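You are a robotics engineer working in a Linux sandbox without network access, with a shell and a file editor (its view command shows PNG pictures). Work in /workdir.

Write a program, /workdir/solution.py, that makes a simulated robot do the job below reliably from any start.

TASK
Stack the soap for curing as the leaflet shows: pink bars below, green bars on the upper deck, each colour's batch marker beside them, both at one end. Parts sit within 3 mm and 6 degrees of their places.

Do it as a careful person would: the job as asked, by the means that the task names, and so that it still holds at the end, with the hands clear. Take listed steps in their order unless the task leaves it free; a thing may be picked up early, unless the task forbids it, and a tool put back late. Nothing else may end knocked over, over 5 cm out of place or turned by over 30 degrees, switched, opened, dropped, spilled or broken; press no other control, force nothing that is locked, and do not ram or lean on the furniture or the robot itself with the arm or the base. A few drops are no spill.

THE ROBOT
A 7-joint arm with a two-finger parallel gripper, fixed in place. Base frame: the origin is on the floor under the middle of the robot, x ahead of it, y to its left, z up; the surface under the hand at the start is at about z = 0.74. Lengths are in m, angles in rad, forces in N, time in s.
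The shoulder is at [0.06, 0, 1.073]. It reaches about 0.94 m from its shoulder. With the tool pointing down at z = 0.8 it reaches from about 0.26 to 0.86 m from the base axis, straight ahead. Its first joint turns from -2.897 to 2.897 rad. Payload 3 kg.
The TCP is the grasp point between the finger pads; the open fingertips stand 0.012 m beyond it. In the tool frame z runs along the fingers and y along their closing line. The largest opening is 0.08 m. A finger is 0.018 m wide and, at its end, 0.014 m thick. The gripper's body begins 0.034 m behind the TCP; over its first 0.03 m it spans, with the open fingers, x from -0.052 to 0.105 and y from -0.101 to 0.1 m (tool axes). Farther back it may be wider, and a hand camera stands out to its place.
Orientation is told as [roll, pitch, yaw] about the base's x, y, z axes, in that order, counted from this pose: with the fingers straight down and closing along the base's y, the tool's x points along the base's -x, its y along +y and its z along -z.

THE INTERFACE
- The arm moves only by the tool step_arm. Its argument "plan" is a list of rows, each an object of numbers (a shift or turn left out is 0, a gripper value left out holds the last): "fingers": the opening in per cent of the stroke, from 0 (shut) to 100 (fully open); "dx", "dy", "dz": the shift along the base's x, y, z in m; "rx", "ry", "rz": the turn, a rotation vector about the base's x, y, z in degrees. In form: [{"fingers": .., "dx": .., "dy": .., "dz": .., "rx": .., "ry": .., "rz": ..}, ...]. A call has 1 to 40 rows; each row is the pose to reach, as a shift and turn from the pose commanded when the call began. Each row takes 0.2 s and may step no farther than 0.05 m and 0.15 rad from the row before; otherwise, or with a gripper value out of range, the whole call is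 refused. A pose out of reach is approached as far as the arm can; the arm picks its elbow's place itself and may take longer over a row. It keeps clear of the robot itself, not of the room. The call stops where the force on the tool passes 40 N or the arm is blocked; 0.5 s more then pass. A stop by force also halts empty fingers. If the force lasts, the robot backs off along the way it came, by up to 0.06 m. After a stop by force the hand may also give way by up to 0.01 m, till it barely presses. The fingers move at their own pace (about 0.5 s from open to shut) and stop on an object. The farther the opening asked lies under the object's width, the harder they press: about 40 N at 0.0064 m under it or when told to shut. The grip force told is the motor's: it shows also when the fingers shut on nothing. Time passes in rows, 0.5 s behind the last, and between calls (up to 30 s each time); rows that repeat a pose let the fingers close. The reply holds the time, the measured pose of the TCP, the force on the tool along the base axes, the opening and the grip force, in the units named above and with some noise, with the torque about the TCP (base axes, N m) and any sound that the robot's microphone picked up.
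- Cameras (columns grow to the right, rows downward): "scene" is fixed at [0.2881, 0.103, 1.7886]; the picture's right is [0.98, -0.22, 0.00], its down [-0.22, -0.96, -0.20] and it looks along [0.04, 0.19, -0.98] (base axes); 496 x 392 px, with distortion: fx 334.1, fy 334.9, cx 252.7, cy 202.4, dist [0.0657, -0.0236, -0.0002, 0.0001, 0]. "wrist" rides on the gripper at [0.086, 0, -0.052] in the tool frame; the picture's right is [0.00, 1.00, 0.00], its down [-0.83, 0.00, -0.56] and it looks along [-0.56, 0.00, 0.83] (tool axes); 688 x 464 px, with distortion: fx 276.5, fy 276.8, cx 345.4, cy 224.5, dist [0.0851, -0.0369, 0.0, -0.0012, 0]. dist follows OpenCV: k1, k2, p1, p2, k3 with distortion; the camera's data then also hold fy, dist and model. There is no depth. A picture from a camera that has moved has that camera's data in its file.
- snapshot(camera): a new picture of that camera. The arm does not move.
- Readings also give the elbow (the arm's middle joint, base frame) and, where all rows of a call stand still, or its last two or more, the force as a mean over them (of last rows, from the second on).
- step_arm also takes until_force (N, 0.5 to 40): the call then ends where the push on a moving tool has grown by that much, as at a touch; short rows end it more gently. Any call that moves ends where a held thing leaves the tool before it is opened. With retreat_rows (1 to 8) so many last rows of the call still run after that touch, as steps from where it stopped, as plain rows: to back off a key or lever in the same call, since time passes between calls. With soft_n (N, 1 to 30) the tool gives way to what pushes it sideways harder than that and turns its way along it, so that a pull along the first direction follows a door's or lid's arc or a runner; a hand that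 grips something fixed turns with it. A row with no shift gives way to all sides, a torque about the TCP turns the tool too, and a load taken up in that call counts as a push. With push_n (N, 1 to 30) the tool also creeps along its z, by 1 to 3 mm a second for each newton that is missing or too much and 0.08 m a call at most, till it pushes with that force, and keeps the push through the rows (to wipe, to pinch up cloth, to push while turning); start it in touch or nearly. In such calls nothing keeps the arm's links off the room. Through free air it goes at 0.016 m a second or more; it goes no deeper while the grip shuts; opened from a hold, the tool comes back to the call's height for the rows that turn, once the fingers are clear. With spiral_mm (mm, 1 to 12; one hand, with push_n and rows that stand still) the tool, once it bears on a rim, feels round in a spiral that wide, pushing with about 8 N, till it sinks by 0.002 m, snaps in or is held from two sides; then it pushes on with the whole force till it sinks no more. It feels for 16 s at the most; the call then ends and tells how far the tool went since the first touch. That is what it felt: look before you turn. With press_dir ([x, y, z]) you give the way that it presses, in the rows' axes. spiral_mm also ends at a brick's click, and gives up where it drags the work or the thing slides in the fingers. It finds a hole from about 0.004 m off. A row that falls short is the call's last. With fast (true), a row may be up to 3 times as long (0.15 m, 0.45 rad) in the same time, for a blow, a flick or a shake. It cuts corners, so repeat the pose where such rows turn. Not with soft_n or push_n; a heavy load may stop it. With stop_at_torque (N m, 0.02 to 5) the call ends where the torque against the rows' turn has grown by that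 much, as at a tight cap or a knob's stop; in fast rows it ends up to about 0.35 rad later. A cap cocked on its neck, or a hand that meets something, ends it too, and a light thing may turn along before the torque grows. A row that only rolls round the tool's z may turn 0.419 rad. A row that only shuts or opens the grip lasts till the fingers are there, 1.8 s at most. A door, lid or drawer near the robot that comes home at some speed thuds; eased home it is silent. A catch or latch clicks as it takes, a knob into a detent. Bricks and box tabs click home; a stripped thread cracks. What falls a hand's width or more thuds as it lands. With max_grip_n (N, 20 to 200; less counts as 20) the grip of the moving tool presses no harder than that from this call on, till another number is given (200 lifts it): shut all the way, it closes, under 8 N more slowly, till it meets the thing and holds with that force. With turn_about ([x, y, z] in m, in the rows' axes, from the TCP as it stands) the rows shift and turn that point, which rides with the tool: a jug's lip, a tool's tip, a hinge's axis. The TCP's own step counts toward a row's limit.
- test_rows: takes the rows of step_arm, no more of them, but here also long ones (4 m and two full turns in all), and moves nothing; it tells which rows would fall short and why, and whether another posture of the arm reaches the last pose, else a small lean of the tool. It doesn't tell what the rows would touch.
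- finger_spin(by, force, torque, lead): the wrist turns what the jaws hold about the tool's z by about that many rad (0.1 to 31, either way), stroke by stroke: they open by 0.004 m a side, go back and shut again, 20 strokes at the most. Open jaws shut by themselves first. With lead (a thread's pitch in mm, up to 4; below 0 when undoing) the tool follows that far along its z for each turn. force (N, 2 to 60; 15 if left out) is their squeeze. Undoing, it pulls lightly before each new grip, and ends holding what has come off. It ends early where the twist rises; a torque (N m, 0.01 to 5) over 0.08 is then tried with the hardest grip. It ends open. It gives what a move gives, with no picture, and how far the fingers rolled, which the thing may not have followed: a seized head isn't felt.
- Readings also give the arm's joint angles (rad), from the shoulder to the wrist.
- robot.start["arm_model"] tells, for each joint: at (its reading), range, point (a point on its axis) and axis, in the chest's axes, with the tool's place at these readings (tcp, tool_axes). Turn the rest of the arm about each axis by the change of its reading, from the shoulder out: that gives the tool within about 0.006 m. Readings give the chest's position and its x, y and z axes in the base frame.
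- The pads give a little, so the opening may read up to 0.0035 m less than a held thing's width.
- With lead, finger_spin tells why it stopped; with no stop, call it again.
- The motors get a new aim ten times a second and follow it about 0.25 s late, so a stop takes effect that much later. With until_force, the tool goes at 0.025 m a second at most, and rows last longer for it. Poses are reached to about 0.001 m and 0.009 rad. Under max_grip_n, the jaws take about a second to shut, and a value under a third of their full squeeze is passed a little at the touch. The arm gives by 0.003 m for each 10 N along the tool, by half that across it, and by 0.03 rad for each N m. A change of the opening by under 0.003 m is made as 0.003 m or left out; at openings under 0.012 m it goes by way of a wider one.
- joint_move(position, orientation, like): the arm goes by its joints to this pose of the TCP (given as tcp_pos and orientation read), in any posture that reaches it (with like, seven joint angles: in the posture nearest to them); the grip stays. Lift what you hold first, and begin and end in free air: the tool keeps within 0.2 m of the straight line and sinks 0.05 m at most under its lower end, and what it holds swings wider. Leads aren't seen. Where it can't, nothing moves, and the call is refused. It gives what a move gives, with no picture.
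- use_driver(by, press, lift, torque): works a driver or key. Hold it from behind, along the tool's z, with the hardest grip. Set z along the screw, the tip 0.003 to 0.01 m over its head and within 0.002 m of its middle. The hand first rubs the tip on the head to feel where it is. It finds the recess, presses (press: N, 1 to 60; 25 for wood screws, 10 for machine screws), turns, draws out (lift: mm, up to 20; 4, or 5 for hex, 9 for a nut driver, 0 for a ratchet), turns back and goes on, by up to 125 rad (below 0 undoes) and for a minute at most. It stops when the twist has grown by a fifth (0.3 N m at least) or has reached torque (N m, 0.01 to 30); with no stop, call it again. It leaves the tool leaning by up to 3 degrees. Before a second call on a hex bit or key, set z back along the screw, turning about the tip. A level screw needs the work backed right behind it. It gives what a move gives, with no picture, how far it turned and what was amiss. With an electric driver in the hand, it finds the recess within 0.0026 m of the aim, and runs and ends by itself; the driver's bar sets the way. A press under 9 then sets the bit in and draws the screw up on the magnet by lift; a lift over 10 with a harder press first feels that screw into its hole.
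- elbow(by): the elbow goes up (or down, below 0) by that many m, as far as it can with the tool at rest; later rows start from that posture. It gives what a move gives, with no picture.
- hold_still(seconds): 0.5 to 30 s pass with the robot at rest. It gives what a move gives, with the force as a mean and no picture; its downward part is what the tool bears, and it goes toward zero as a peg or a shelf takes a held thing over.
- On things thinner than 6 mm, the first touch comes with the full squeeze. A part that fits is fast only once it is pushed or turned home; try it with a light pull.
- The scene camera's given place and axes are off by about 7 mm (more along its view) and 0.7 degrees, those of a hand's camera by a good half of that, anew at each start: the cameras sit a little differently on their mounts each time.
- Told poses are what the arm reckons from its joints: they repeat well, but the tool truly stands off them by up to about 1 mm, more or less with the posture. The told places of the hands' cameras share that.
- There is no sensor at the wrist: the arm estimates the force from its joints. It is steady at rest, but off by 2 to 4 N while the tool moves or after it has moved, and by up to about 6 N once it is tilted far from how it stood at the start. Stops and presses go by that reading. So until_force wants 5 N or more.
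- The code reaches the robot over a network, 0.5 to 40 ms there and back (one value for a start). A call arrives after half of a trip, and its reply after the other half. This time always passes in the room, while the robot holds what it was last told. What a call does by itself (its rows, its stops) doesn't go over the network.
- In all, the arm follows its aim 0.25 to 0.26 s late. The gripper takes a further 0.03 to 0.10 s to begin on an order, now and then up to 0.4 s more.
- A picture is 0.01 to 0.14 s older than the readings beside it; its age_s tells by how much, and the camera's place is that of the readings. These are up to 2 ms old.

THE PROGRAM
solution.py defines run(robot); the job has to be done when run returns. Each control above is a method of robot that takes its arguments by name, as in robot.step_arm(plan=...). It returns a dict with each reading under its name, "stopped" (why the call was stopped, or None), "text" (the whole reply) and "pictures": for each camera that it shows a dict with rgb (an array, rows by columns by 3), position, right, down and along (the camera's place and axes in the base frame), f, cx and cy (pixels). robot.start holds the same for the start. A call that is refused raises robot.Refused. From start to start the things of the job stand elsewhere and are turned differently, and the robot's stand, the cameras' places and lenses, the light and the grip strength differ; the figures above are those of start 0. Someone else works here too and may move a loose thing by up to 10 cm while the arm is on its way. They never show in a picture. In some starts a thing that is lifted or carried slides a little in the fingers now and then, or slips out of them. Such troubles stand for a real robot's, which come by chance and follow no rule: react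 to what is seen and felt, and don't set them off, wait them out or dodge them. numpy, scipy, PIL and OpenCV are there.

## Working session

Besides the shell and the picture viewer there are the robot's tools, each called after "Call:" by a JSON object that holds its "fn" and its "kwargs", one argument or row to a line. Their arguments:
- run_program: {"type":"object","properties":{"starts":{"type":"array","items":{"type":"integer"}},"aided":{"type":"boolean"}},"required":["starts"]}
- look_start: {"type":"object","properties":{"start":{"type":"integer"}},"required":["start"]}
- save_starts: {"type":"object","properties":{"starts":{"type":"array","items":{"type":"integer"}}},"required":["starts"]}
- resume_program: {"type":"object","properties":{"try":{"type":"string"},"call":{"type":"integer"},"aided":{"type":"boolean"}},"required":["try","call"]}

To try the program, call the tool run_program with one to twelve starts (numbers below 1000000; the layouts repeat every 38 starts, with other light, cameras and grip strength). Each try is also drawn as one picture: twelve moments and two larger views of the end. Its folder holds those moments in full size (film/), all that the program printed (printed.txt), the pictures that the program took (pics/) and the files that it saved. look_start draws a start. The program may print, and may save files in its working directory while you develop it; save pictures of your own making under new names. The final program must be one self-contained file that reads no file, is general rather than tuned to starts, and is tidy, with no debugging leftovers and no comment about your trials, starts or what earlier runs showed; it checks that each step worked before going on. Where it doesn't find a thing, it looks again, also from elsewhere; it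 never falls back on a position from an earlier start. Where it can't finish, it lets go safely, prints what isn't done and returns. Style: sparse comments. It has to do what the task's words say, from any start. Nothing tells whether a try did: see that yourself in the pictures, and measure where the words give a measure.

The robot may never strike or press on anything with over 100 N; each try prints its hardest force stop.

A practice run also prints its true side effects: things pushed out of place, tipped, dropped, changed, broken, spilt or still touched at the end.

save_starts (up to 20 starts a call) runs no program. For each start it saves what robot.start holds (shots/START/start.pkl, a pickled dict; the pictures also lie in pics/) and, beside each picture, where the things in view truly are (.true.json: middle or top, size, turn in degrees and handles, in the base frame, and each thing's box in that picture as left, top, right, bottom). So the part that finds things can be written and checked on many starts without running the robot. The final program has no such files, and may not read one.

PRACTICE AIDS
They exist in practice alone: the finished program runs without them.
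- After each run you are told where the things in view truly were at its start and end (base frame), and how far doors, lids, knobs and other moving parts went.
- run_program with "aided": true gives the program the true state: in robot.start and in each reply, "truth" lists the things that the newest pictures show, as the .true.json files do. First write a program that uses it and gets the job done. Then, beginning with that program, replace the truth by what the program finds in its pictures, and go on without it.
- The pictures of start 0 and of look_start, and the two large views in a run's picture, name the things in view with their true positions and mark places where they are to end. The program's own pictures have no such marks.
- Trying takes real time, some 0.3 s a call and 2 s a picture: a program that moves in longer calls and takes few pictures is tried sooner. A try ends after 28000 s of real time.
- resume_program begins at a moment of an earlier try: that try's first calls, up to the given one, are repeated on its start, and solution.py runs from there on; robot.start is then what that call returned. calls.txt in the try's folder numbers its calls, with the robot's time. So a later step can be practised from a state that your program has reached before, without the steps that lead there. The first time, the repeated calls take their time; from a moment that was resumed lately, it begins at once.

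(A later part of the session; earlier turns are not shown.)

```bash
cd /workdir && cat src/f_job.py
```

```text
# ---------------------------------------------------------------- the job

PARTS = ([("bar", "pink"), ("bar", "green")] * 6 + [("marker", "pink"), ("marker", "green")]
         + [("post", "brown")] * 4 + [("holder", "wood")] * 2 + [("base", "wood"), ("deck", "wood")])
# A spot to look at (from the middle of the base's foot), the way to face in degrees, and the camera's height over it.
TABLE_VIEWS = [((-0.17, -0.13, 0), 90, 0.34), ((-0.31, -0.06, 0), 70, 0.34), ((-0.30, 0.11, 0), 90, 0.34),
               ((-0.02, -0.06, 0), 15, 0.27), ((0.02, -0.08, 0), 175, 0.27),
               ((0.30, 0.11, 0), 90, 0.34), ((0.31, -0.06, 0), 110, 0.34), ((0.17, -0.13, 0), 90, 0.34)]
STACK_VIEWS = [((0.08, -0.02, 0.14), 90, 0.22), ((-0.08, -0.02, 0.14), 90, 0.22)]
SEATED = 0.003
# A bar sits in its slot, or rides with one end on a rail.
SEATS = [(0, 0.008 * s, 0.004 * abs(s), 0.09 * s, 0, 0) for s in (0, -1, 1)]
# Where a thing is tried next when it misses its hole.
PROBES = 0.0025 * np.array([(0, 0), (0, 0), (1, 0), (-1, 0), (0, 1), (0, -1), (2, 0), (-2, 0)])


class Job:
    def __init__(self, robot):
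        self.robot, self.arm = robot, Arm(robot)
        self.kinematics = self.arm.kinematics
        picture = robot.start["pictures"]["wrist"]
        self.cast, self.fix = colour_cast(picture), np.eye(4)
        self.start_view = View(picture, self.cast, tool=self.arm.T, opening=self.arm.width)
        self.mount = inv(self.arm.T) @ self.start_view.told
        self.things, self.planner = [], None
        self.held = self.grasp = self.gripped = self.in_hand = None
        self.begun, self.moves = False, 0
        self.setbacks, self.alarms, self.redone = Counter(), Counter(), Counter()

    # -- looking

    def look(self):
        if self.held:
            self.held.T = self.arm.T @ self.in_hand
        picture = self.robot.snapshot(camera="wrist")["pictures"]["wrist"]
        return View(picture, self.cast, self.fix, self.arm.T, self.arm.width)

    def others(self, *things):
        return [t for t in self.things if t not in things]

    def uncovered(self):
        return [t for t in self.others(self.held) if t.kind != "leaflet" and not self.planner.covered(t)]

    def viewpoint(self, spot, yaw, height, pitch):
        """The tool pose at which the hand camera has a spot in the middle of its picture."""
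        R = turn(z=yaw) @ turn(y=pitch) @ DOWN
        camera = R @ self.mount
        return shift(*(spot + camera[:3, 2] * height / camera[2, 2] - camera[:3, 3])) @ R

    def find_table(self):
        """Finds the racks, the leaflet and the table from high above."""
        picture = self.robot.start["pictures"]["scene"]
        scene = View(picture, colour_cast(picture))
        centre = table_centre([scene, self.start_view])
        self.arm.move(at_height(self.arm.T, max(1.13, self.arm.T[2, 3])))
        for swing in (0, 0.25, -0.25, 0.6, -0.6):
            ahead = self.arm.T[:3, 3] if centre is None else centre
            yaw = self.kinematics.bearing(shift(*ahead)) + swing
            away = turn(z=yaw)[:3, 0]
            far = np.clip(norm((ahead - self.kinematics.shoulder)[:2]), 0.5, 0.7)
            spot = np.append((self.kinematics.shoulder + far * away)[:2], TABLE)
            self.arm.move(self.viewpoint(spot, yaw, 0.5, 12 * DEG), rest=1)
            view = self.look()
            racks = find_racks(view, spot, away)
            leaflet = racks and find_leaflet([view, scene], racks[0])
            if leaflet:
                self.things = [*racks, leaflet]
                self.planner = Planner(self.things, Table([view, scene], leaflet), self.kinematics)
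                return view
        raise Failure("the rack and the leaflet aren't in sight")

    def visit(self, spot, yaw, height, pitches):
        """A picture of a spot from about this side and height, in a list that is empty if the hand can't go there."""
        self.keep_posture()
        space = self.planner.space(self.things, self.held)
        for rise, pitch in itertools.product((0, 0.06, 0.12), pitches):
            T = self.viewpoint(spot, yaw, height + rise, pitch * DEG)
            if space.reaches(T) and space.gaps(T, hand_boxes(0.08)).min() > 0.02 and (rows := self.route(T, 0.08)):
                self.follow(rows, 0.08, OUT_OF_REACH)
                view = self.look()
                if self.held:
                    view.hide(self.held)
                return [view]
        return []

    def tour(self, stations, swing=0):
        """Pictures from the stations, turned round their spots by `swing` degrees."""
        base = self.planner.base.T @ shift(z=-BASE_HEIGHT)
        # A lost thing may lie on top of the others.
        lowest = max(t.cloud[:, 2].max() for t in self.things if t.kind != "leaflet") + 0.16 - TABLE
        views = []
        for spot, yaw, height in stations:
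            facing = heading(base) + (yaw + swing) * DEG
            views += self.visit(apply(base, spot), facing, max(height, lowest - spot[2]), (12, 0, -12, -24))
        return views

    def circle(self, thing):
        """Pictures of a thing from close by, from all sides."""
        middle = self.kinematics.bearing(thing.T)
        yaws = sorted(middle + wrap(heading(thing.T) + a * DEG - middle) for a in (0, 90, 180, 270))
        return [view for yaw in yaws for view in self.visit(thing.centre, yaw, 0.19, (0, -12, 12, -24, 24))]

    def examine(self, thing, views):
        close = self.circle(thing)
        self.things.remove(thing)
        views, others = close + views * (len(close) < 3), self.others(self.held)
        for found in search(views, [thing.sort], others, self.planner.table, (2,)):
            if found.kind == "bar":
                found.T = right_way_up(found, views, others)
            log("examined", found, n=len(close), at=1000 * found.centre, z=found.T[2, :3])
            found.strayed = self.begun
            self.things.append(found)
            self.planner.claim(found)

    def find_anew(self, thing):
        self.examine(thing, [])
        if self.lost():
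            raise Setback(f"the {thing} has gone astray")

    def first_survey(self):
        views, racks = [self.find_table()], self.things[:2]
        for swing in (0, 25, -25):
            views += self.tour(TABLE_VIEWS, swing)
            fix = calibrate(views, racks)
            if fix is not None:
                self.fix = fix
                leaflet = self.things[2]
                leaflet.T = (find_leaflet(views, racks[0]) or leaflet).T
                self.planner.table = Table(views, leaflet)
                return self.take_stock(views) or self.survey()
        raise Failure("the holes of the rack can't be made out")

    def survey(self):
        for swing in (0, 25, -25):
            if self.take_stock(self.tour(TABLE_VIEWS + STACK_VIEWS * self.planner.deck.done, swing)):
                return
        raise Failure("can't find the " + ", ".join(label(*sort) for sort in self.lost()))

    def lost(self):
        return list((Counter(PARTS) - Counter(t.sort for t in self.things)).elements())

    def measure(self, thing, views):
        """A copy of a standing or lying thing, fitted to the pictures, and its support by them."""
        found, others = thing.at(thing.T), self.others(thing, self.held)
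        if thing.kind == "bar" and thing.done:
            return found, refit(found, views, others, ON_TABLE, SEATS, thing.T)
        return found, fit(found, views, others, ON_TABLE)

    def take_stock(self, views):
        """Brings the known things up to date and searches for the rest. Returns whether all are known."""
        for thing in self.uncovered():
            trial, support = self.measure(thing, views)
            fill, seen = filling(trial, views, self.others(thing, self.held))
            log("stock", thing, sup=support, fill=fill, seen=seen, moved=apart(trial.T, thing.T))
            if seen < 0.6:
                continue
            distance, angle = apart(trial.T, thing.T)
            settled = thing.place or any(t.place and t.place.support is thing for t in self.things)
            unmoved = settled or support > max(0.35, 1.05 - fill) and distance < 0.002 and angle < 2 * DEG
            displaced = support > 0.5 and (distance > 0.005 or angle > 6 * DEG and thing.kind != "post")
            if fill < 0.4 or not unmoved and not sure(thing, support):
                self.things.remove(thing)
            elif displaced or not settled and thing is not self.planner.base:
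                thing.T, thing.place = trial.T, None
                self.settle(thing)
        doubtful = []
        for thing, plain in search(views, self.lost(), self.others(self.held), self.planner.table).items():
            if thing.kind in ("base", "deck"):
                self.find_again(thing)
            else:
                self.things.append(thing)
                doubtful += [thing] * (not plain or self.begun)
        for thing in doubtful:
            self.examine(thing, views)
        return not self.lost()

    def find_again(self, found):
        rack = getattr(self.planner, found.kind)
        turned = found.T @ turn(z=np.pi)
        rack.T, rack.place = min(found.T, turned, key=lambda T: apart(T, rack.T)[1]), None
        self.things.insert(0, rack)
        self.settle(rack)

    def check(self, view, spot):
        """Makes sure that the things round a spot are where they are thought to be, and no others."""
        if self.alarms[self.moves] >= 2:
            return
        for thing in self.uncovered():
            if norm(thing.centre - spot) < 0.15 + thing.shape.radius:
                others = self.others(thing)
                fill, seen = filling(thing, [view], others)
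                if seen > 0.4 and fill < 0.25 and fit(thing.at(thing.T), [view], others, SNUG, (0.002, 0.001)) < 0.4:
                    self.alarms[self.moves] += 1
                    raise Setback(f"the {thing} isn't where it was")
        if stray_area(view, self.things, spot) > 2.5e-4:
            self.alarms[self.moves] += 1
            raise Setback("something new is in the way")

    def locate(self, thing, view, margin):
        """Measures a thing's pose anew and takes it over if it fits better by the margin; what stands on it moves along."""
        same, moved, others = thing.at(thing.T), thing.at(thing.T), self.others(thing)
        kept = fit(same, [view], others, SNUG, (0.002, 0.001))
        best = refit(moved, [view], others, ON_TABLE, NUDGES)
        log("locate", thing, kept=kept, best=best, moved=apart(moved.T, thing.T))
        if max(kept, best) < (0.42 if thing.kind in ("marker", "post") else 0.3) - 0.05 * self.setbacks[self.moves]:
            raise Setback(f"the {thing} isn't where it was")
        if best > kept + margin:
            thing.T = moved.T
            self.settle(thing)

    def settle(self, support):
        for thing in self.things:
            if thing.place and thing.place.support is support:
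                thing.T = support.T @ thing.pose
                self.settle(thing)

    def watch_load(self):
        view, thing = self.look(), self.held
        thing.T, plain = find_slide(thing.at(view.tool @ self.gripped), view)
        self.in_hand, thing.awry = inv(view.tool) @ thing.T, not plain
        return view

    # -- moving

    def route(self, T, opening, low=False):
        space = self.planner.space(self.things, self.held)
        if not self.held:
            return space.route(self.arm.aim, T, max(opening, self.arm.width))
        carry = self.arm.aim, T, self.arm.width, (self.held.shape, self.in_hand)
        return low and space.low_route(*carry) or space.route(*carry)

    def follow(self, rows, opening=None, harmless=None):
        stopped = self.arm.follow(rows, None if self.held else opening)
        self.mind_load()
        if stopped not in (None, harmless):
            raise Setback(f"the arm stopped: {stopped}")

    def mind_load(self):
        if self.held and (self.arm.width < 0.006 or "left the tool" in (self.arm.reply["stopped"] or "")):
            thing, self.held = self.held, None
            self.things.remove(thing)
            raise Setback(f"the {thing} slipped out")

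    def keep_posture(self):
        """Keeps the elbow up. A cramped wrist or a wound upper arm is set right high over the table."""
        if self.arm.cramped:
            log("right", None, q=self.arm.reply["joint angles"])
            self.follow(self.kinematics.righting(self.arm.reply["joint angles"]), harmless=OUT_OF_REACH)
            log("righted", None, q=self.arm.reply["joint angles"])
        self.arm.lift_elbow()
        if self.arm.wound and not self.held:
            joints = np.array([self.kinematics.bearing(self.planner.table.T), -0.25, 0, 2.1, 0, 1.29, 0])
            rows = self.route(self.kinematics.forward(joints)[0], 0.08)
            log("unwind", None, rows=len(rows or ()), q=self.arm.reply["joint angles"])
            if rows and not self.arm.follow(rows):
                self.arm.take_posture(joints)
                log("unwound", None, q=self.arm.reply["joint angles"])

    def travel(self, T, opening=None):
        for low in (True, False):
            self.keep_posture()
            rows = self.route(T, opening, low)
            log("travel", self.held, rows=len(rows or ()), top=1000 * max(P[2, 3] for P in rows or [T]))
            stopped = rows and self.arm.follow(rows, None if self.held else opening)
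            self.mind_load()
            if not (stopped and self.arm.cramped):
                break
        distance, angle = apart(self.arm.T, T)
        if stopped or distance > 0.006 or angle > 0.04:
            self.planner.barred.append(T)
            raise Setback(f"the arm doesn't get there: {stopped or 'no free way'}")
        self.arm.lift_elbow()

    def rise(self, height):
        self.follow(self.kinematics.between(self.arm.aim, backed(self.arm.aim, height), 0.015), harmless=OUT_OF_REACH)

    def pick(self, move):
        thing, grasp = move.thing, move.grasp
        planned = thing.T @ grasp.before
        opening = self.planner.space(self.things, thing).rate(planned, grasp.span, thing)[1]
        hover = np.clip(thing.cloud[:, 2].max() + 0.045 - planned[2, 3], max(0.05, TABLE + 0.095 - planned[2, 3]), 0.08)
        self.travel(backed(planned, hover), opening)
        view = self.look()
        self.check(view, thing.centre)
        self.locate(thing, view, -0.05)
        T = thing.T @ grasp.before
        if apart(T, planned)[0] > 0.003 and not self.planner.space(self.things, thing).allows(move):
            raise Setback(f"the {thing} has shifted")
        if self.arm.move(backed(T, hover - 0.005), T, rest=1, until_force=10):
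            self.planner.barred.append(T)
            self.rise(0.06)
            raise Setback(f"the hand met something on its way down to the {thing}")
        self.arm.grip(0)
        off = inv(self.arm.T) @ T
        log("grip", thing, width=1000 * self.arm.width, off=1000 * off[:3, 3], r=rotvec(off) / DEG, lean=np.arccos(-T[2, 2]) / DEG, at=1000 * grasp.after[:3, 3])
        if abs(self.arm.width - grasp.width) > 0.004:
            self.arm.grip(opening)
            self.rise(0.06)
            raise Setback(f"the grip on the {thing} failed")
        self.held, self.grasp, thing.place = thing, grasp, None
        self.gripped = self.in_hand = shift(off[0, 3], 0, off[2, 3]) @ inv(grasp.after)
        self.rise(0.025)

    def push(self, move):
        thing = move.thing
        self.travel(backed(thing.T @ move.tool, 0.06), 0)
        view = self.look()
        self.check(view, thing.centre)
        T = thing.T @ move.tool
        if self.arm.move(backed(T, 0.04), T, rest=1, until_force=7):
            self.planner.barred.append(T)
            self.rise(0.06)
            raise Setback(f"the hand met something on its way down to the {thing}")
        if thing.flat:
            rows = [T] * 6 + self.kinematics.between(T, shift(*move.way) @ T, 0.014)
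            self.arm.follow(rows, push_n=8, press_dir=[0, 0, -1])
            self.arm.aim = self.arm.T
        else:
            self.arm.move(shift(*move.way) @ T, until_force=10)
            self.arm.move(shift(*(-RUN_UP * move.way / norm(move.way))) @ self.arm.aim)
        before, thing.T = thing.T, shift(*(self.arm.T - T)[:2, 3]) @ thing.T
        log("pushed", thing, way=1000 * move.way, at=1000 * thing.centre)
        self.rise(0.06)
        self.find_anew(thing)
        if self.things[-1].distance(thing.at(before).cloud).max() < 0.004:
            self.planner.barred.append(T)
            raise Setback(f"the {thing} doesn't give way")
        self.moves += 1

    def lower(self, move, offset):
        """Lowers the held thing till it touches, giving way sideways in a hole. Returns how far it is from its seat."""
        depth = move.place.depth
        T = shift(*apply(turn(z=heading(self.arm.aim)), (*offset, 0))) @ move.goal @ inv(self.in_hand)
        above, lowest = shift(z=depth + 0.005) @ T, min(T[2, 3], (move.goal @ self.grasp.after)[2, 3]) - 0.004
        if move.thing.awry:
            above, lowest = at_height(T, max(above[2, 3], self.arm.aim[2, 3])), lowest - 0.004
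        self.follow(self.kinematics.between(self.arm.aim, above, 0.01) + [above])
        off = inv(T) @ self.arm.T
        # A touch at speed would swivel a marker in the fingers.
        short, stride = np.inf, 0.0015 if move.thing.kind == "marker" else 0.0025 if move.thing.awry else 0.045
        for force in (8, 12, 12):
            touched = self.arm.move(at_height(T, lowest), stride=stride, until_force=force)
            self.mind_load()
            before, short = short, self.arm.T[2, 3] - T[2, 3]
            log("down", move.thing, off=1000 * off[:3, 3], r=rotvec(off) / DEG, touched=bool(touched), short=1000 * short, f=self.arm.reply["force"])
            if not 0.002 < short < min(depth - 0.001, before - 0.0006):
                break
            T = shift(*np.clip(2e-4 * np.array(self.arm.reply["force"][:2]), -0.002, 0.002)) @ at_height(self.arm.T, T[2, 3])
        if abs(short) > 0.002 and depth:
            self.watch_load()
        return (self.arm.T @ self.in_hand)[2, 3] - move.goal[2, 3]

    def put(self, move):
        thing, place, planned = move.thing, move.place, self.in_hand
        self.travel(shift(z=place.depth + 0.032) @ move.goal @ inv(planned))
        view = None if thing.awry else self.watch_load()
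        if not thing.awry:
            self.check(view, place.point)
            in_sight = place.depth and filling(place.support, [view], self.others(place.support))[1] > 0.12
            if in_sight and thing.kind != "deck":
                self.locate(place.support, view, 0.08)
        space = self.planner.space(self.things, thing)
        for count, offset in enumerate(PROBES, 1):
            opening = space.room(move.goal @ inv(self.in_hand), self.grasp.width, thing.at(move.goal), 0.001)[1]
            turned = apart(planned, self.in_hand)[1] > 12 * DEG
            if opening is None or turned or thing.awry and place.depth and thing.kind == "bar":
                raise Misfit(f"the {thing} has turned in the fingers")
            short = self.lower(move, offset)
            if short < SEATED or not place.depth:
                break
            self.rise(0.006)
            if thing.awry and count > 1 or count == len(PROBES):
                self.rise(0.02)
                thing.awry |= self.setbacks[self.moves] > 0
                raise (Misfit if thing.awry else Setback)(f"the {thing} doesn't go in")
        self.arm.grip(opening)
        thing.T, thing.place, thing.pose, self.held = move.goal, place, move.pose, None
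        self.moves += 1
        self.rise(0.05)
        if not place.depth and thing.kind != "deck" and (thing.awry or abs(short) > SEATED or thing.kind != "bar"):
            return self.find_anew(thing)
        thing.awry = False
        self.inspect(thing)

    def inspect(self, thing):
        """Looks at a thing that was just put down; if it is off its place, it will be taken up again."""
        views, pegged = [self.look()], thing.kind in ("marker", "post")
        found, support = self.measure(thing, views)
        if support < (0.63 if pegged else 0.5 if thing.kind == "bar" else 0.3):
            found, support = self.measure(thing, self.circle(thing) or views)
        distance, angle = apart(found.T, thing.T)
        log("put", thing, sup=support, d=1000 * (inv(thing.T) @ found.T)[:3, 3], r=rotvec(inv(thing.T) @ found.T) / DEG)
        if support < (0.45 if pegged else 0.3) or distance > 0.007:
            self.things.remove(thing)
            raise Setback(f"the {thing} doesn't stand as it should")
        crooked = distance > 0.0027 and thing.kind == "bar" or angle > 3.5 * DEG and thing.kind == "marker"
        redo = crooked and self.redone[thing] < 2
        if not thing.done or redo and self.planner.direct(self.others(thing), found, [thing.place]):
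            self.redone[thing] += thing.done
            thing.T, thing.place = found.T, None

    def holding(self):
        return self.held and self.grasp._replace(after=inv(self.in_hand))

    def put_aside(self):
        self.put(self.planner.aside(self.held, self.holding()))

    def recover(self):
        self.rise(max(0.01, TABLE + 0.13 - self.arm.T[2, 3]))
        if self.held and (self.setbacks[self.moves] > 1 or self.held.awry or self.held is self.planner.deck):
            self.held.awry |= self.setbacks[self.moves] > 3
            self.put_aside()
        self.survey()

    def let_go(self):
        """Puts down what the hand holds, on a spare place or else right below."""
        try:
            if self.held:
                self.put_aside()
        except (Failure, Setback):
            if self.held:
                self.arm.move(at_height(self.arm.aim, TABLE + 0.013), until_force=8)
                self.arm.grip(self.arm.width + 0.006)
                self.arm.move(shift(z=0.08) @ self.arm.aim)

    def next_move(self):
        try:
            return self.planner.next_move(self.held, self.holding())
        except Failure:
            if not self.planner.barred:
                raise
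            self.planner.barred.clear()
            return self.next_move()

    def work(self):
        unsure = False
        while self.moves < 70 and self.setbacks[self.moves] < 7:
            try:
                if not self.begun:
                    self.first_survey()
                elif unsure:
                    self.recover()
                self.begun, unsure = True, False
                if not any(self.planner.missing()):
                    for view in self.tour(STACK_VIEWS):
                        self.check(view, self.planner.deck.centre)
                    return
                move = self.next_move()
                if isinstance(move, Push):
                    self.push(move)
                    continue
                log("MOVE", move.thing, cost=move.cost, to=move.place.wants or getattr(move.place.support, "kind", "table"))
                if not self.held:
                    self.pick(move)
                self.put(move)
            except Setback as setback:
                print(f"Setback: {setback}.")
                self.setbacks[self.moves] += 1
                unsure = unsure or not isinstance(setback, Misfit) or self.setbacks[self.moves] > 3
        raise Failure("there were too many setbacks")

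    def undone(self):
        if self.planner is None:
            return "the whole stack"
        counts = Counter(label(*place.wants) for places in self.planner.missing() for place in places)
        return ", ".join(f"{count} x {part}" for part, count in counts.items()) or "the last check"


def run(robot):
    job = Job(robot)
    try:
        job.work()
        print("The stack is complete.")
    except Exception as error:
        job.let_go()
        print(f"Stopped: {error}. Not done: {job.undone()}.")
```

```bash
cd /workdir && cat src/dev.py build.sh mkres.py; python - <<'E'
import cv2,numpy as np
d='runs/045_start424/pics/'
ims=[cv2.imread(d+f'{n}_wrist.png') for n in (252,257,264,266)]
cv2.imwrite('/tmp/m424.png',np.vstack([np.hstack(ims[:2]),np.hstack(ims[2:])]))
E
```

```text
# ---- development wrapper
import pickle as _pk, time as _tm
_LINES = []
DROP = {}
def _fmt(v):
    if isinstance(v, (float, np.floating)): return '%.2f' % v
    if isinstance(v, tuple) and len(v) == 2 and isinstance(v[0], float): return '%.1fmm/%.1f°' % (1000 * v[0], v[1] / DEG)
    if isinstance(v, (list, np.ndarray)): return '(' + ' '.join('%.1f' % x for x in v) + ')'
    return str(v)
def log(tag, thing, **kw):
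    _LINES.append('[%d] %s %s ' % (len(_REC.log) - 1, tag, thing) + ' '.join(k + '=' + _fmt(v) for k, v in kw.items()))
_print = print
def print(*a):
    _LINES.append('[%d] ** ' % (len(_REC.log) - 1) + ' '.join(map(str, a))); _print(_LINES[-1][:200])
class _Rec:
    def __init__(s, robot):
        s._r = robot; s.start = robot.start; s.Refused = robot.Refused; s.log = [('start', {}, s._slim(robot.start))]; s.job = None
    def _slim(s, r):
        r = dict(r); r['pictures'] = {k: {a: (cv2.imencode('.png', b)[1] if a == 'rgb' else b) for a, b in p.items()} for k, p in r.get('pictures', {}).items()}
        return r
    def _drop(s, kw):
        j, plan = s.job, kw['plan']
        if 'rng' not in s.__dict__: s.rng = np.random.default_rng(int(1e4 * abs(s.start['pictures']['wrist']['f'])))
        if not j.held or len(plan) < 6 or 'until_force' in kw or s.rng.random() > DROP.get(j.held.kind, 0): return None
        k = s.rng.integers(1, len(plan) - 1); rows = [dict(r) for r in plan[:k + 2]]
        for r in rows[k:]: r['fingers'] = min(100, (j.arm.width + 0.004) / 0.0008)
        r = s._r.step_arm(plan=rows); print('DROP', j.held, 'row', k, 'of', len(plan), np.round(r['tcp_pos'], 3))
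        s._r.hold_still(seconds=0.5)
        r = s._r.step_arm(plan=[{'fingers': 0}]); r['stopped'] = 'the held thing left the tool' if r['width'] < 0.005 else 'dev'
        return r
    def __getattr__(s, name):
        def call(**kw):
            r = s._drop(kw) if name == 'step_arm' and DROP else None
            r = r or getattr(s._r, name)(**kw); s.log.append((name, kw, s._slim(r))); j = s.job
            if name == 'snapshot' and j:
                s.log[-1][2]['state'] = dict(things=[(t.kind, t.colour, t.T.copy(), t.done) for t in j.things], moves=j.moves, held=j.things.index(j.held) if j.held else None,
                                             fix=j.fix, cast=j.cast, table=j.planner.table.T if j.planner else None)
            if r.get('stopped') and 'as much as was asked' not in r['stopped']: print('STOP', r['stopped'])
            for k in r:
                if 'sound' in k or 'hear' in k: _LINES.append('[%d] SOUND %s' % (len(s.log) - 1, r[k]))
            return r
        return call
_init = Job.__init__
def _new_init(self, robot):
    _init(self, robot); robot.job = self
Job.__init__ = _new_init
_run = run
def run(robot):
    global _REC
    _REC = rec = _Rec(robot); t0 = _tm.time()
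    try: _run(rec)
    finally:
        _pk.dump(rec.log, open('log.pkl', 'wb')); open('log.txt', 'w').write('\n'.join(_LINES) + '\n')
        _print('%d calls, %d pictures, %.0f s, cpu %.0f s' % (len(rec.log), sum(e[0] == 'snapshot' for e in rec.log), _tm.time() - t0, _tm.process_time()))
MISLEAD = 0
_next = Job.next_move
def _new_next(self):
    move = _next(self)
    if not MISLEAD or self.held or isinstance(move, Push) or self.setbacks[self.moves]: return move
    if 'rng' not in self.__dict__: self.rng = np.random.default_rng(int(1e4 * self.start_view.f[0])); self.misled = 0
    if self.misled >= 4 or self.rng.random() > (MISLEAD if move.thing.kind in ('marker', 'deck') else MISLEAD / 2): return move
    t = move.thing; group = [t]
    if t.place: return move
    if t.kind == 'post':
        h = min((o for o in self.things if o.kind == 'holder'), key=lambda o: norm(o.centre - t.centre))
        group = [h] + [o for o in self.things if o.kind == 'post' and not o.place and norm((o.centre - h.centre)[:2]) < 0.06]
    old = [o.T for o in group]
    for _ in range(25):
        a, r = self.rng.uniform(0, 6.28), self.rng.uniform(0.02, 0.1); c = group[0].centre
        D = shift(r * np.cos(a), r * np.sin(a)) @ shift(*c) @ turn(z=self.rng.normal(0, 0.2)) @ shift(*-c)
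        for o, T in zip(group, old): o.T = D @ T
        if all(self.planner.table.holds(o.cloud, 0.01).all() and all(p.distance(o.cloud).min() > 0.008 for p in self.things if p not in group) for o in group):
            other = self.planner.direct(self.things, t, [move.place])
            if other:
                self.misled += 1; print('MISLED', t, np.round(1000 * r)); return other
    for o, T in zip(group, old): o.T = T
    return move
Job.next_move = _new_next
cd /workdir/src; cat a_base.py b_find.py b_fit.py b_detect.py c_arm.py d_plan.py e_order.py f_job.py dev.py > ../solution.py; cd ..; python -c "import ast;ast.parse(open('solution.py').read())"; python -m pyflakes solution.py 2>/dev/null | head
# solution.py that goes on from the state at a snapshot of an earlier try: python mkres.py RUN CALL [survey]
import sys,pickle,base64,zlib,subprocess,numpy as np
run,call=sys.argv[1],int(sys.argv[2]); L=pickle.load(open(f'runs/{run}/log.pkl','rb'))
k=max(i for i,e in enumerate(L[:call+1]) if 'state' in e[2]); s=L[k][2]['state']
st={a:b for a,b in L[0][2].items() if a!='text'}; st['pictures']={'wrist':dict(st['pictures']['wrist'])}; st['pictures']['wrist']['rgb']=None
def plain(o):
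    if isinstance(o,np.ndarray): return o.tolist()
    if isinstance(o,np.generic): return o.item()
    if isinstance(o,dict): return {a:plain(b) for a,b in o.items()}
    if isinstance(o,(list,tuple)): return [plain(b) for b in o]
    return o
subprocess.run(['sh','build.sh'])
open('solution.py','a').write(f'''
_S,_ST={plain(s)!r},{plain(st)!r}
_run2=run
def run(robot):
    class P:
        Refused=robot.Refused; start=_ST
        def __getattr__(s,n): return getattr(robot,n)
    _ST['pictures']['wrist']['rgb']=np.zeros((464,688,3),np.uint8)
    _run2(P())
def _first(self):
    self.arm.reply=self.robot.hold_still(seconds=0.5); self.arm.aim=self.arm.T
    self.cast,self.fix=np.float32(_S['cast']),np.array(_S['fix']); self.things+=[Thing(k,c,np.array(T)) for k,c,T,_ in _S['things']]
    table=Table.__new__(Table); table.T=np.array(_S['table']); self.planner=Planner(self.things,table,self.kinematics)
    for t,e in zip(self.things,_S['things']):
        if e[3]: t.place,t.pose=min(((p,q) for ps in self.planner.steps for p in ps if p.wants==t.sort for q in p.poses),key=lambda a:sum(apart(a[0].support.T@a[1],t.T)*np.array([1,0.01])))
    self.begun=True
    if _S['held'] is not None: del self.things[_S['held']]
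    {'self.recover()' if len(sys.argv)>3 else 'pass'}
    for t in self.things: t.strayed=not t.upright
Job.first_survey=_first
''')
print('state from call',k)
```

View /tmp/m424.png

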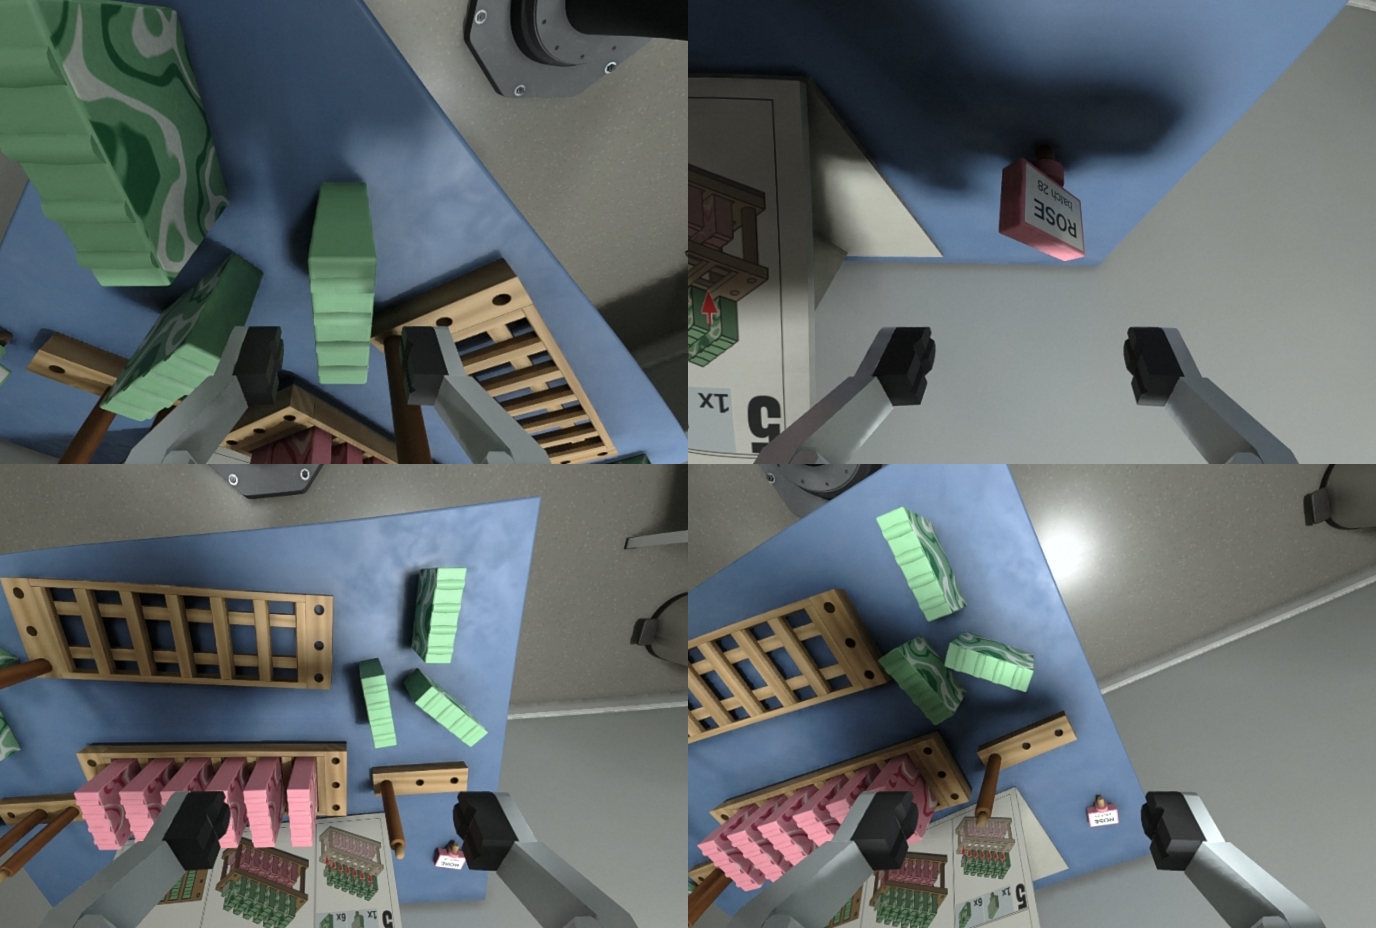

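```bash
cd /workdir && for d in runs/*_start*; do s=${d##*start}; s=${s%%_*}; if [ $((s % 38)) -eq 6 ] 2>/dev/null; then echo "== $d"; grep -E "pink marker" $d/log.txt 2>/dev/null | grep -E "MOVE|grip|locate|\*\*" | cut -c1-170; tail -2 $d/printed.txt | cut -c1-150; fi; done 2>/dev/null; sh build.sh; grep -n "^DROP\|^MISLEAD" solution.py
```

```text
== runs/007_start6
base [0.503  0.5098 0.754 ] -50.48214894412593
deck [0.3593 0.3682 0.749 ] -52.9158257754829
== runs/008_start6
40 200 mine 0.7: -20: e 1.0/0.005 q4 1.05 q3 0.76 q7 -3.35| 0: e 0.4/0.005 q4 0.83 q3 0.77 q7 -3.41| 4: e 0.5/0.002 q4 0.76 q3 0.77 q7 -3.43| 8: e 0.6
0 0 mine 0.795: -20: e 0.6/0.004 q4 1.00 q3 0.35 q7 0.11| 0: e 0.6/0.004 q4 0.73 q3 0.33 q7 0.08| 4: e 0.6/0.004 q4 0.63 q3 0.33 q7 0.07| 8: e 1.9/0.0
== runs/013_start44
[121] MOVE pink marker cost=8.78 to=deck
[124] locate pink marker kept=0.43 best=0.86 moved=0.8mm/1.3°
[126] grip pink marker width=11.50 off=(0.5 -0.1 -0.2) r=(0.1 0.1 -0.1)
[144] MOVE pink marker cost=0.60 to=('marker', 'pink')
[146] locate pink marker kept=0.81 best=0.86 moved=0.4mm/1.2°
[148] grip pink marker width=43.40 off=(-0.2 0.3 -0.1) r=(-0.2 0.1 0.0)
[434] ** The stack is complete.
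435 calls, 123 pictures, 877 s, cpu 73 s
== runs/016_start82
[119] MOVE pink marker cost=9.46 to=deck
[125] locate pink marker kept=0.69 best=0.87 moved=0.7mm/0.4°
[127] grip pink marker width=11.50 off=(0.0 -0.2 0.2) r=(0.1 -0.0 -0.3) lean=38.05 at=(0.0 -11.0 43.0)
[171] ** Setback: the pink marker doesn't stand as it should.
[199] ** Not finished: there is no room or reach for moving the pink marker.
[199] ** Not finished: there is no room or reach for moving the pink marker.
200 calls, 54 pictures, 385 s, cpu 43 s
== runs/017_start82
[242] MOVE pink marker cost=5.48 to=table
[244] locate pink marker kept=0.84 best=0.84 moved=0.1mm/0.1°
[246] grip pink marker width=43.00 off=(0.1 0.5 0.2) r=(-0.0 0.0 -0.0) lean=0.49 at=(-9.0 0.0 46.0)
[255] MOVE pink marker cost=12.15 to=deck
[257] locate pink marker kept=0.70 best=0.64 moved=0.4mm/0.1°
[259] grip pink marker width=43.00 off=(-0.1 -0.4 -0.2) r=(-0.2 -0.1 0.2) lean=25.00 at=(-9.0 0.0 40.0)
[268] MOVE pink marker cost=0.60 to=('marker', 'pink')
[271] locate pink marker kept=0.69 best=0.73 moved=0.7mm/2.3°
[273] grip pink marker width=43.50 off=(0.1 0.1 -0.5) r=(-0.2 0.0 0.2) lean=10.00 at=(0.0 0.0 34.0)
[480] ** The stack is complete.
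481 calls, 137 pictures, 1293 s, cpu 147 s
== runs/018_start82
[72] ** Not finished: test over.
73 calls, 24 pictures, 170 s, cpu 31 s
== runs/019_start82
[66] ** Not finished: there is no room or reach for moving the pink marker.
[66] ** Not finished: there is no room or reach for moving the pink marker.
67 calls, 17 pictures, 201 s, cpu 51 s
== runs/020_start82
[117] MOVE pink marker cost=9.60 to=deck
[123] locate pink marker kept=0.92 best=0.89 moved=0.2mm/0.1°
[125] grip pink marker width=11.50 off=(0.4 -0.2 0.5) r=(0.4 -0.1 -0.1) lean=38.05 at=(0.0 -11.0 43.0)
[136] MOVE pink marker cost=0.96 to=('marker', 'pink')
[138] locate pink marker kept=0.74 best=0.68 moved=0.7mm/0.7°
[140] grip pink marker width=43.50 off=(-0.3 -0.2 -0.6) r=(-0.1 -0.1 -0.1) lean=10.00 at=(0.0 0.0 40.0)
[149] MOVE pink marker cost=0.67 to=('marker', 'pink')
[152] locate pink marker kept=0.05 best=0.68 moved=2.1mm/0.3°
[154] grip pink marker width=43.50 off=(-0.0 0.3 -0.0) r=(0.0 0.2 -0.2) lean=10.00 at=(0.0 0.0 34.0)
[316] ** The stack is complete.
317 calls, 80 pictures, 779 s, cpu 72 s
== runs/024_start158
[150] MOVE pink marker cost=9.36 to=deck
[156] locate pink marker kept=0.80 best=0.90 moved=0.4mm/0.2°
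[158] grip pink marker width=11.50 off=(0.1 -0.1 0.4) r=(-0.2 -0.2 -0.1) lean=38.05 at=(0.0 -11.0 43.0)
[170] MOVE pink marker cost=0.96 to=('marker', 'pink')
[173] locate pink marker kept=0.79 best=0.74 moved=0.2mm/0.7°
[175] grip pink marker width=43.80 off=(-0.2 -0.1 -0.3) r=(-0.1 -0.0 0.3) lean=10.00 at=(0.0 0.0 40.0)
[341] ** The stack is complete.
342 calls, 82 pictures, 1093 s, cpu 90 s
== runs/041_start386
[141] MOVE pink marker cost=6.89 to=deck
[144] locate pink marker kept=0.78 best=0.88 moved=1.1mm/1.3°
[146] grip pink marker width=11.60 off=(-0.0 0.1 0.4) r=(0.0 -0.1 -0.1) lean=30.00 at=(0.0 -11.0 43.0)
[158] MOVE pink marker cost=0.86 to=('marker', 'pink')
[161] locate pink marker kept=0.28 best=0.83 moved=1.3mm/0.3°
[163] grip pink marker width=43.60 off=(0.5 0.5 -0.0) r=(0.1 -0.0 -0.1) lean=10.00 at=(0.0 0.0 34.0)
[331] ** The stack is complete.
332 calls, 78 pictures, 964 s, cpu 70 s
== runs/045_start424
Setback: the grip on the pink marker failed.
Stopped: there is no room or reach for moving the pink marker. Not done: 1 x pink marker, 4 x post, 1 x deck, 1 x green marker, 6 x green bar.
2255:DROP = {}
2306:MISLEAD = 0
```

Call:
{"fn": "run_program", "kwargs": {
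  "starts": [424]
}}

```text
start 424: the program ran to its end; ended at 975 s after 525 calls; force stops 0; side effects: none; picture: runs/046_start424/film.png
truly, at the start (base frame, m): rack base middle [0.504, 0.511, 0.754], turned -50.0 degrees; upper deck middle [0.36, 0.369, 0.749], turned -53.0 degrees; rack post middle [0.366, 0.694, 0.804], turned 45.0 degrees; rack post middle [0.332, 0.728, 0.804], turned 45.0 degrees; rack post middle [0.687, 0.373, 0.804], turned 45.0 degrees; rack post middle [0.721, 0.339, 0.804], turned 45.0 degrees; pink soap bar middle [0.194, 0.5, 0.773], turned 42.0 degrees; pink soap bar middle [0.118, 0.613, 0.773], turned 26.0 degrees; pink soap bar middle [0.542, 0.159, 0.773], turned 38.0 degrees; pink soap bar middle [0.236, 0.652, 0.773], turned 29.0 degrees; pink soap bar middle [0.619, 0.309, 0.773], turned 50.0 degrees; pink soap bar middle [0.703, 0.208, 0.773], turned 52.0 degrees; pink batch marker middle [0.372, 0.822, 0.765], turned -90.0 degrees; green soap bar middle [0.158, 0.567, 0.773], turned 39.0 degrees; green soap bar middle [0.483, 0.194, 0.773], turned 50.0 degrees; green soap bar middle [0.605, 0.115, 0.773], turned -90.0 degrees
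truly, at the end (base frame, m): rack base middle [0.504, 0.511, 0.754], turned -50.0 degrees; upper deck middle [0.504, 0.512, 0.872], turned -51.0 degrees; rack post middle [0.435, 0.657, 0.815], turned 54.0 degrees; rack post middle [0.373, 0.607, 0.815], turned 28.0 degrees; rack post middle [0.635, 0.416, 0.815], turned 83.0 degrees; rack post middle [0.573, 0.365, 0.815], turned 62.0 degrees; pink soap bar middle [0.52, 0.492, 0.793], turned 40.0 degrees; pink soap bar middle [0.43, 0.6, 0.793], turned 40.0 degrees; pink soap bar middle [0.489, 0.529, 0.793], turned 39.0 degrees; pink soap bar middle [0.461, 0.565, 0.793], turned 41.0 degrees; pink soap bar middle [0.579, 0.423, 0.793], turned 40.0 degrees; pink soap bar middle [0.548, 0.458, 0.793], turned 40.0 degrees; pink batch marker middle [0.605, 0.391, 0.78], turned 39.0 degrees; green soap bar middle [0.489, 0.529, 0.906], turned 40.0 degrees; green soap bar middle [0.578, 0.421, 0.906], turned 39.0 degrees; green soap bar middle [0.52, 0.493, 0.906], turned -141.0 degrees
[62] ** STOP stopped in row 5: the held thing left the tool; the commanded pose is now the measured one
[62] ** Setback: the pink bar slipped out.
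[124] ** STOP stopped in row 6: the held thing left the tool; the commanded pose is now the measured one
[124] ** Setback: the pink bar slipped out.
[208] ** STOP stopped in row 10: the held thing left the tool; the commanded pose is now the measured one
[208] ** Setback: the pink bar slipped out.
[525] ** The stack is complete.
526 calls, 138 pictures, 1348 s, cpu 164 s
```

```bash
cd /workdir && cp solution_044.py solution.py; grep -nE "marker" runs/046_start424/log.txt | grep -vE "stock" | cut -c1-200; grep -E "MOVE|\*\*" runs/046_start424/log.txt | cut -c1-110 | head -50; cat runs/046_start424/printed.txt | tail -3; cat runs/045_start424/pics/257_wrist.json
```

```text
278:[323] MOVE pink marker cost=7.48 to=deck
280:[326] locate pink marker kept=0.79 best=0.90 moved=0.9mm/0.8°
281:[328] grip pink marker width=11.60 off=(0.1 0.4 0.2) r=(-0.0 -0.2 -0.2) lean=30.00 at=(0.0 -11.0 43.0)
282:[329] travel pink marker rows=21 top=880.71
283:[333] load pink marker first=0.82 sup=0.82 gain=0.00 d=(-0.0 0.0 -0.0) r=(0.0 0.0 0.0) n=128
285:[335] down pink marker off=(-8.9 -0.1 -15.1) r=(-0.3 -0.0 -0.0) touched=False short=0.20 f=(-2.7 -4.2 5.8)
286:[338] put pink marker sup=0.88 d=(-0.2 1.7 0.0) r=(0.0 0.0 -0.7)
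287:[338] MOVE pink marker cost=1.24 to=('marker', 'pink')
289:[342] locate pink marker kept=0.85 best=0.85 moved=0.2mm/0.7°
290:[344] grip pink marker width=43.20 off=(-0.0 0.1 -0.0) r=(-0.1 0.1 -0.0) lean=0.00 at=(0.0 0.0 46.0)
291:[346] travel pink marker rows=38 top=846.00
292:[350] load pink marker first=0.93 sup=0.93 gain=0.00 d=(-0.0 0.0 0.0) r=(-0.0 0.0 0.0) n=128
293:[352] down pink marker off=(0.1 0.1 -18.3) r=(-0.1 -0.1 0.2) touched=True short=-0.10 f=(-0.6 0.8 -1.7)
294:[355] put pink marker sup=0.88 d=(0.6 -0.4 0.0) r=(0.0 0.0 -0.8)
347:[431] MOVE green marker cost=0.43 to=('marker', 'green')
349:[433] locate green marker kept=0.77 best=0.78 moved=0.2mm/1.5°
350:[435] grip green marker width=43.50 off=(0.1 0.0 0.0) r=(0.0 -0.1 -0.1) lean=0.00 at=(0.0 0.0 34.0)
351:[436] travel green marker rows=20 top=947.00
352:[438] load green marker first=0.97 sup=0.97 gain=0.00 d=(-0.0 0.0 0.0) r=(0.0 0.0 1.4) n=128
354:[440] down green marker off=(0.4 -0.1 -17.7) r=(-0.2 -0.2 0.1) touched=True short=-0.10 f=(-2.4 0.0 -1.9)
355:[443] put green marker sup=0.81 d=(0.2 0.3 0.0) r=(0.0 0.0 2.5)
[20] MOVE pink bar cost=0.25 to=('bar', 'pink')
[32] MOVE pink bar cost=0.04 to=('bar', 'pink')
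[44] MOVE pink bar cost=0.08 to=('bar', 'pink')
[56] MOVE pink bar cost=3.14 to=('bar', 'pink')
[62] ** STOP stopped in row 5: the held thing left the tool; the commanded pose is now the measured one
[62] ** Setback: the pink bar slipped out.
[100] MOVE green bar cost=1.24 to=table
[114] MOVE pink bar cost=8.01 to=table
[124] ** STOP stopped in row 6: the held thing left the tool; the commanded pose is now the measured one
[124] ** Setback: the pink bar slipped out.
[155] MOVE green bar cost=1.57 to=table
[171] MOVE pink bar cost=4.74 to=table
[186] MOVE pink bar cost=7.21 to=table
[201] MOVE pink bar cost=10.85 to=table
[208] ** STOP stopped in row 10: the held thing left the tool; the commanded pose is now the measured one
[208] ** Setback: the pink bar slipped out.
[240] MOVE pink bar cost=9.42 to=table
[257] MOVE pink bar cost=3.16 to=('bar', 'pink')
[272] MOVE pink bar cost=3.29 to=('bar', 'pink')
[285] MOVE pink bar cost=3.98 to=('bar', 'pink')
[297] MOVE post cost=0.01 to=deck
[310] MOVE green bar cost=1.63 to=table
[323] MOVE pink marker cost=7.48 to=deck
[338] MOVE pink marker cost=1.24 to=('marker', 'pink')
[355] MOVE green bar cost=1.61 to=table
[371] MOVE post cost=0.00 to=('post', 'brown')
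[383] MOVE post cost=0.03 to=('post', 'brown')
[395] MOVE post cost=0.00 to=('post', 'brown')
[407] MOVE post cost=0.00 to=('post', 'brown')
[419] MOVE deck cost=1.70 to=('deck', 'wood')
[431] MOVE green marker cost=0.43 to=('marker', 'green')
[443] MOVE green bar cost=0.79 to=('bar', 'green')
[455] MOVE green bar cost=0.01 to=('bar', 'green')
[468] MOVE green bar cost=0.02 to=('bar', 'green')
[480] MOVE green bar cost=3.14 to=('bar', 'green')
[495] MOVE green bar cost=3.18 to=('bar', 'green')
[508] MOVE green bar cost=3.88 to=('bar', 'green')
[525] ** The stack is complete.
[208] ** Setback: the pink bar slipped out.
[525] ** The stack is complete.
526 calls, 138 pictures, 1348 s, cpu 164 s
{"position": [0.3064, 0.7366, 0.8377], "right": [-0.7591, 0.651, 0.0001], "down": [0.2827, 0.3294, 0.9009], "along": [0.5865, 0.6838, -0.4341], "f": 276.5, "cx": 345.4, "cy": 224.5, "fy": 276.8, "dist": [0.0851, -0.0369, 0.0, -0.0012, 0], "model": "radial", "age_s": 0.047}
```

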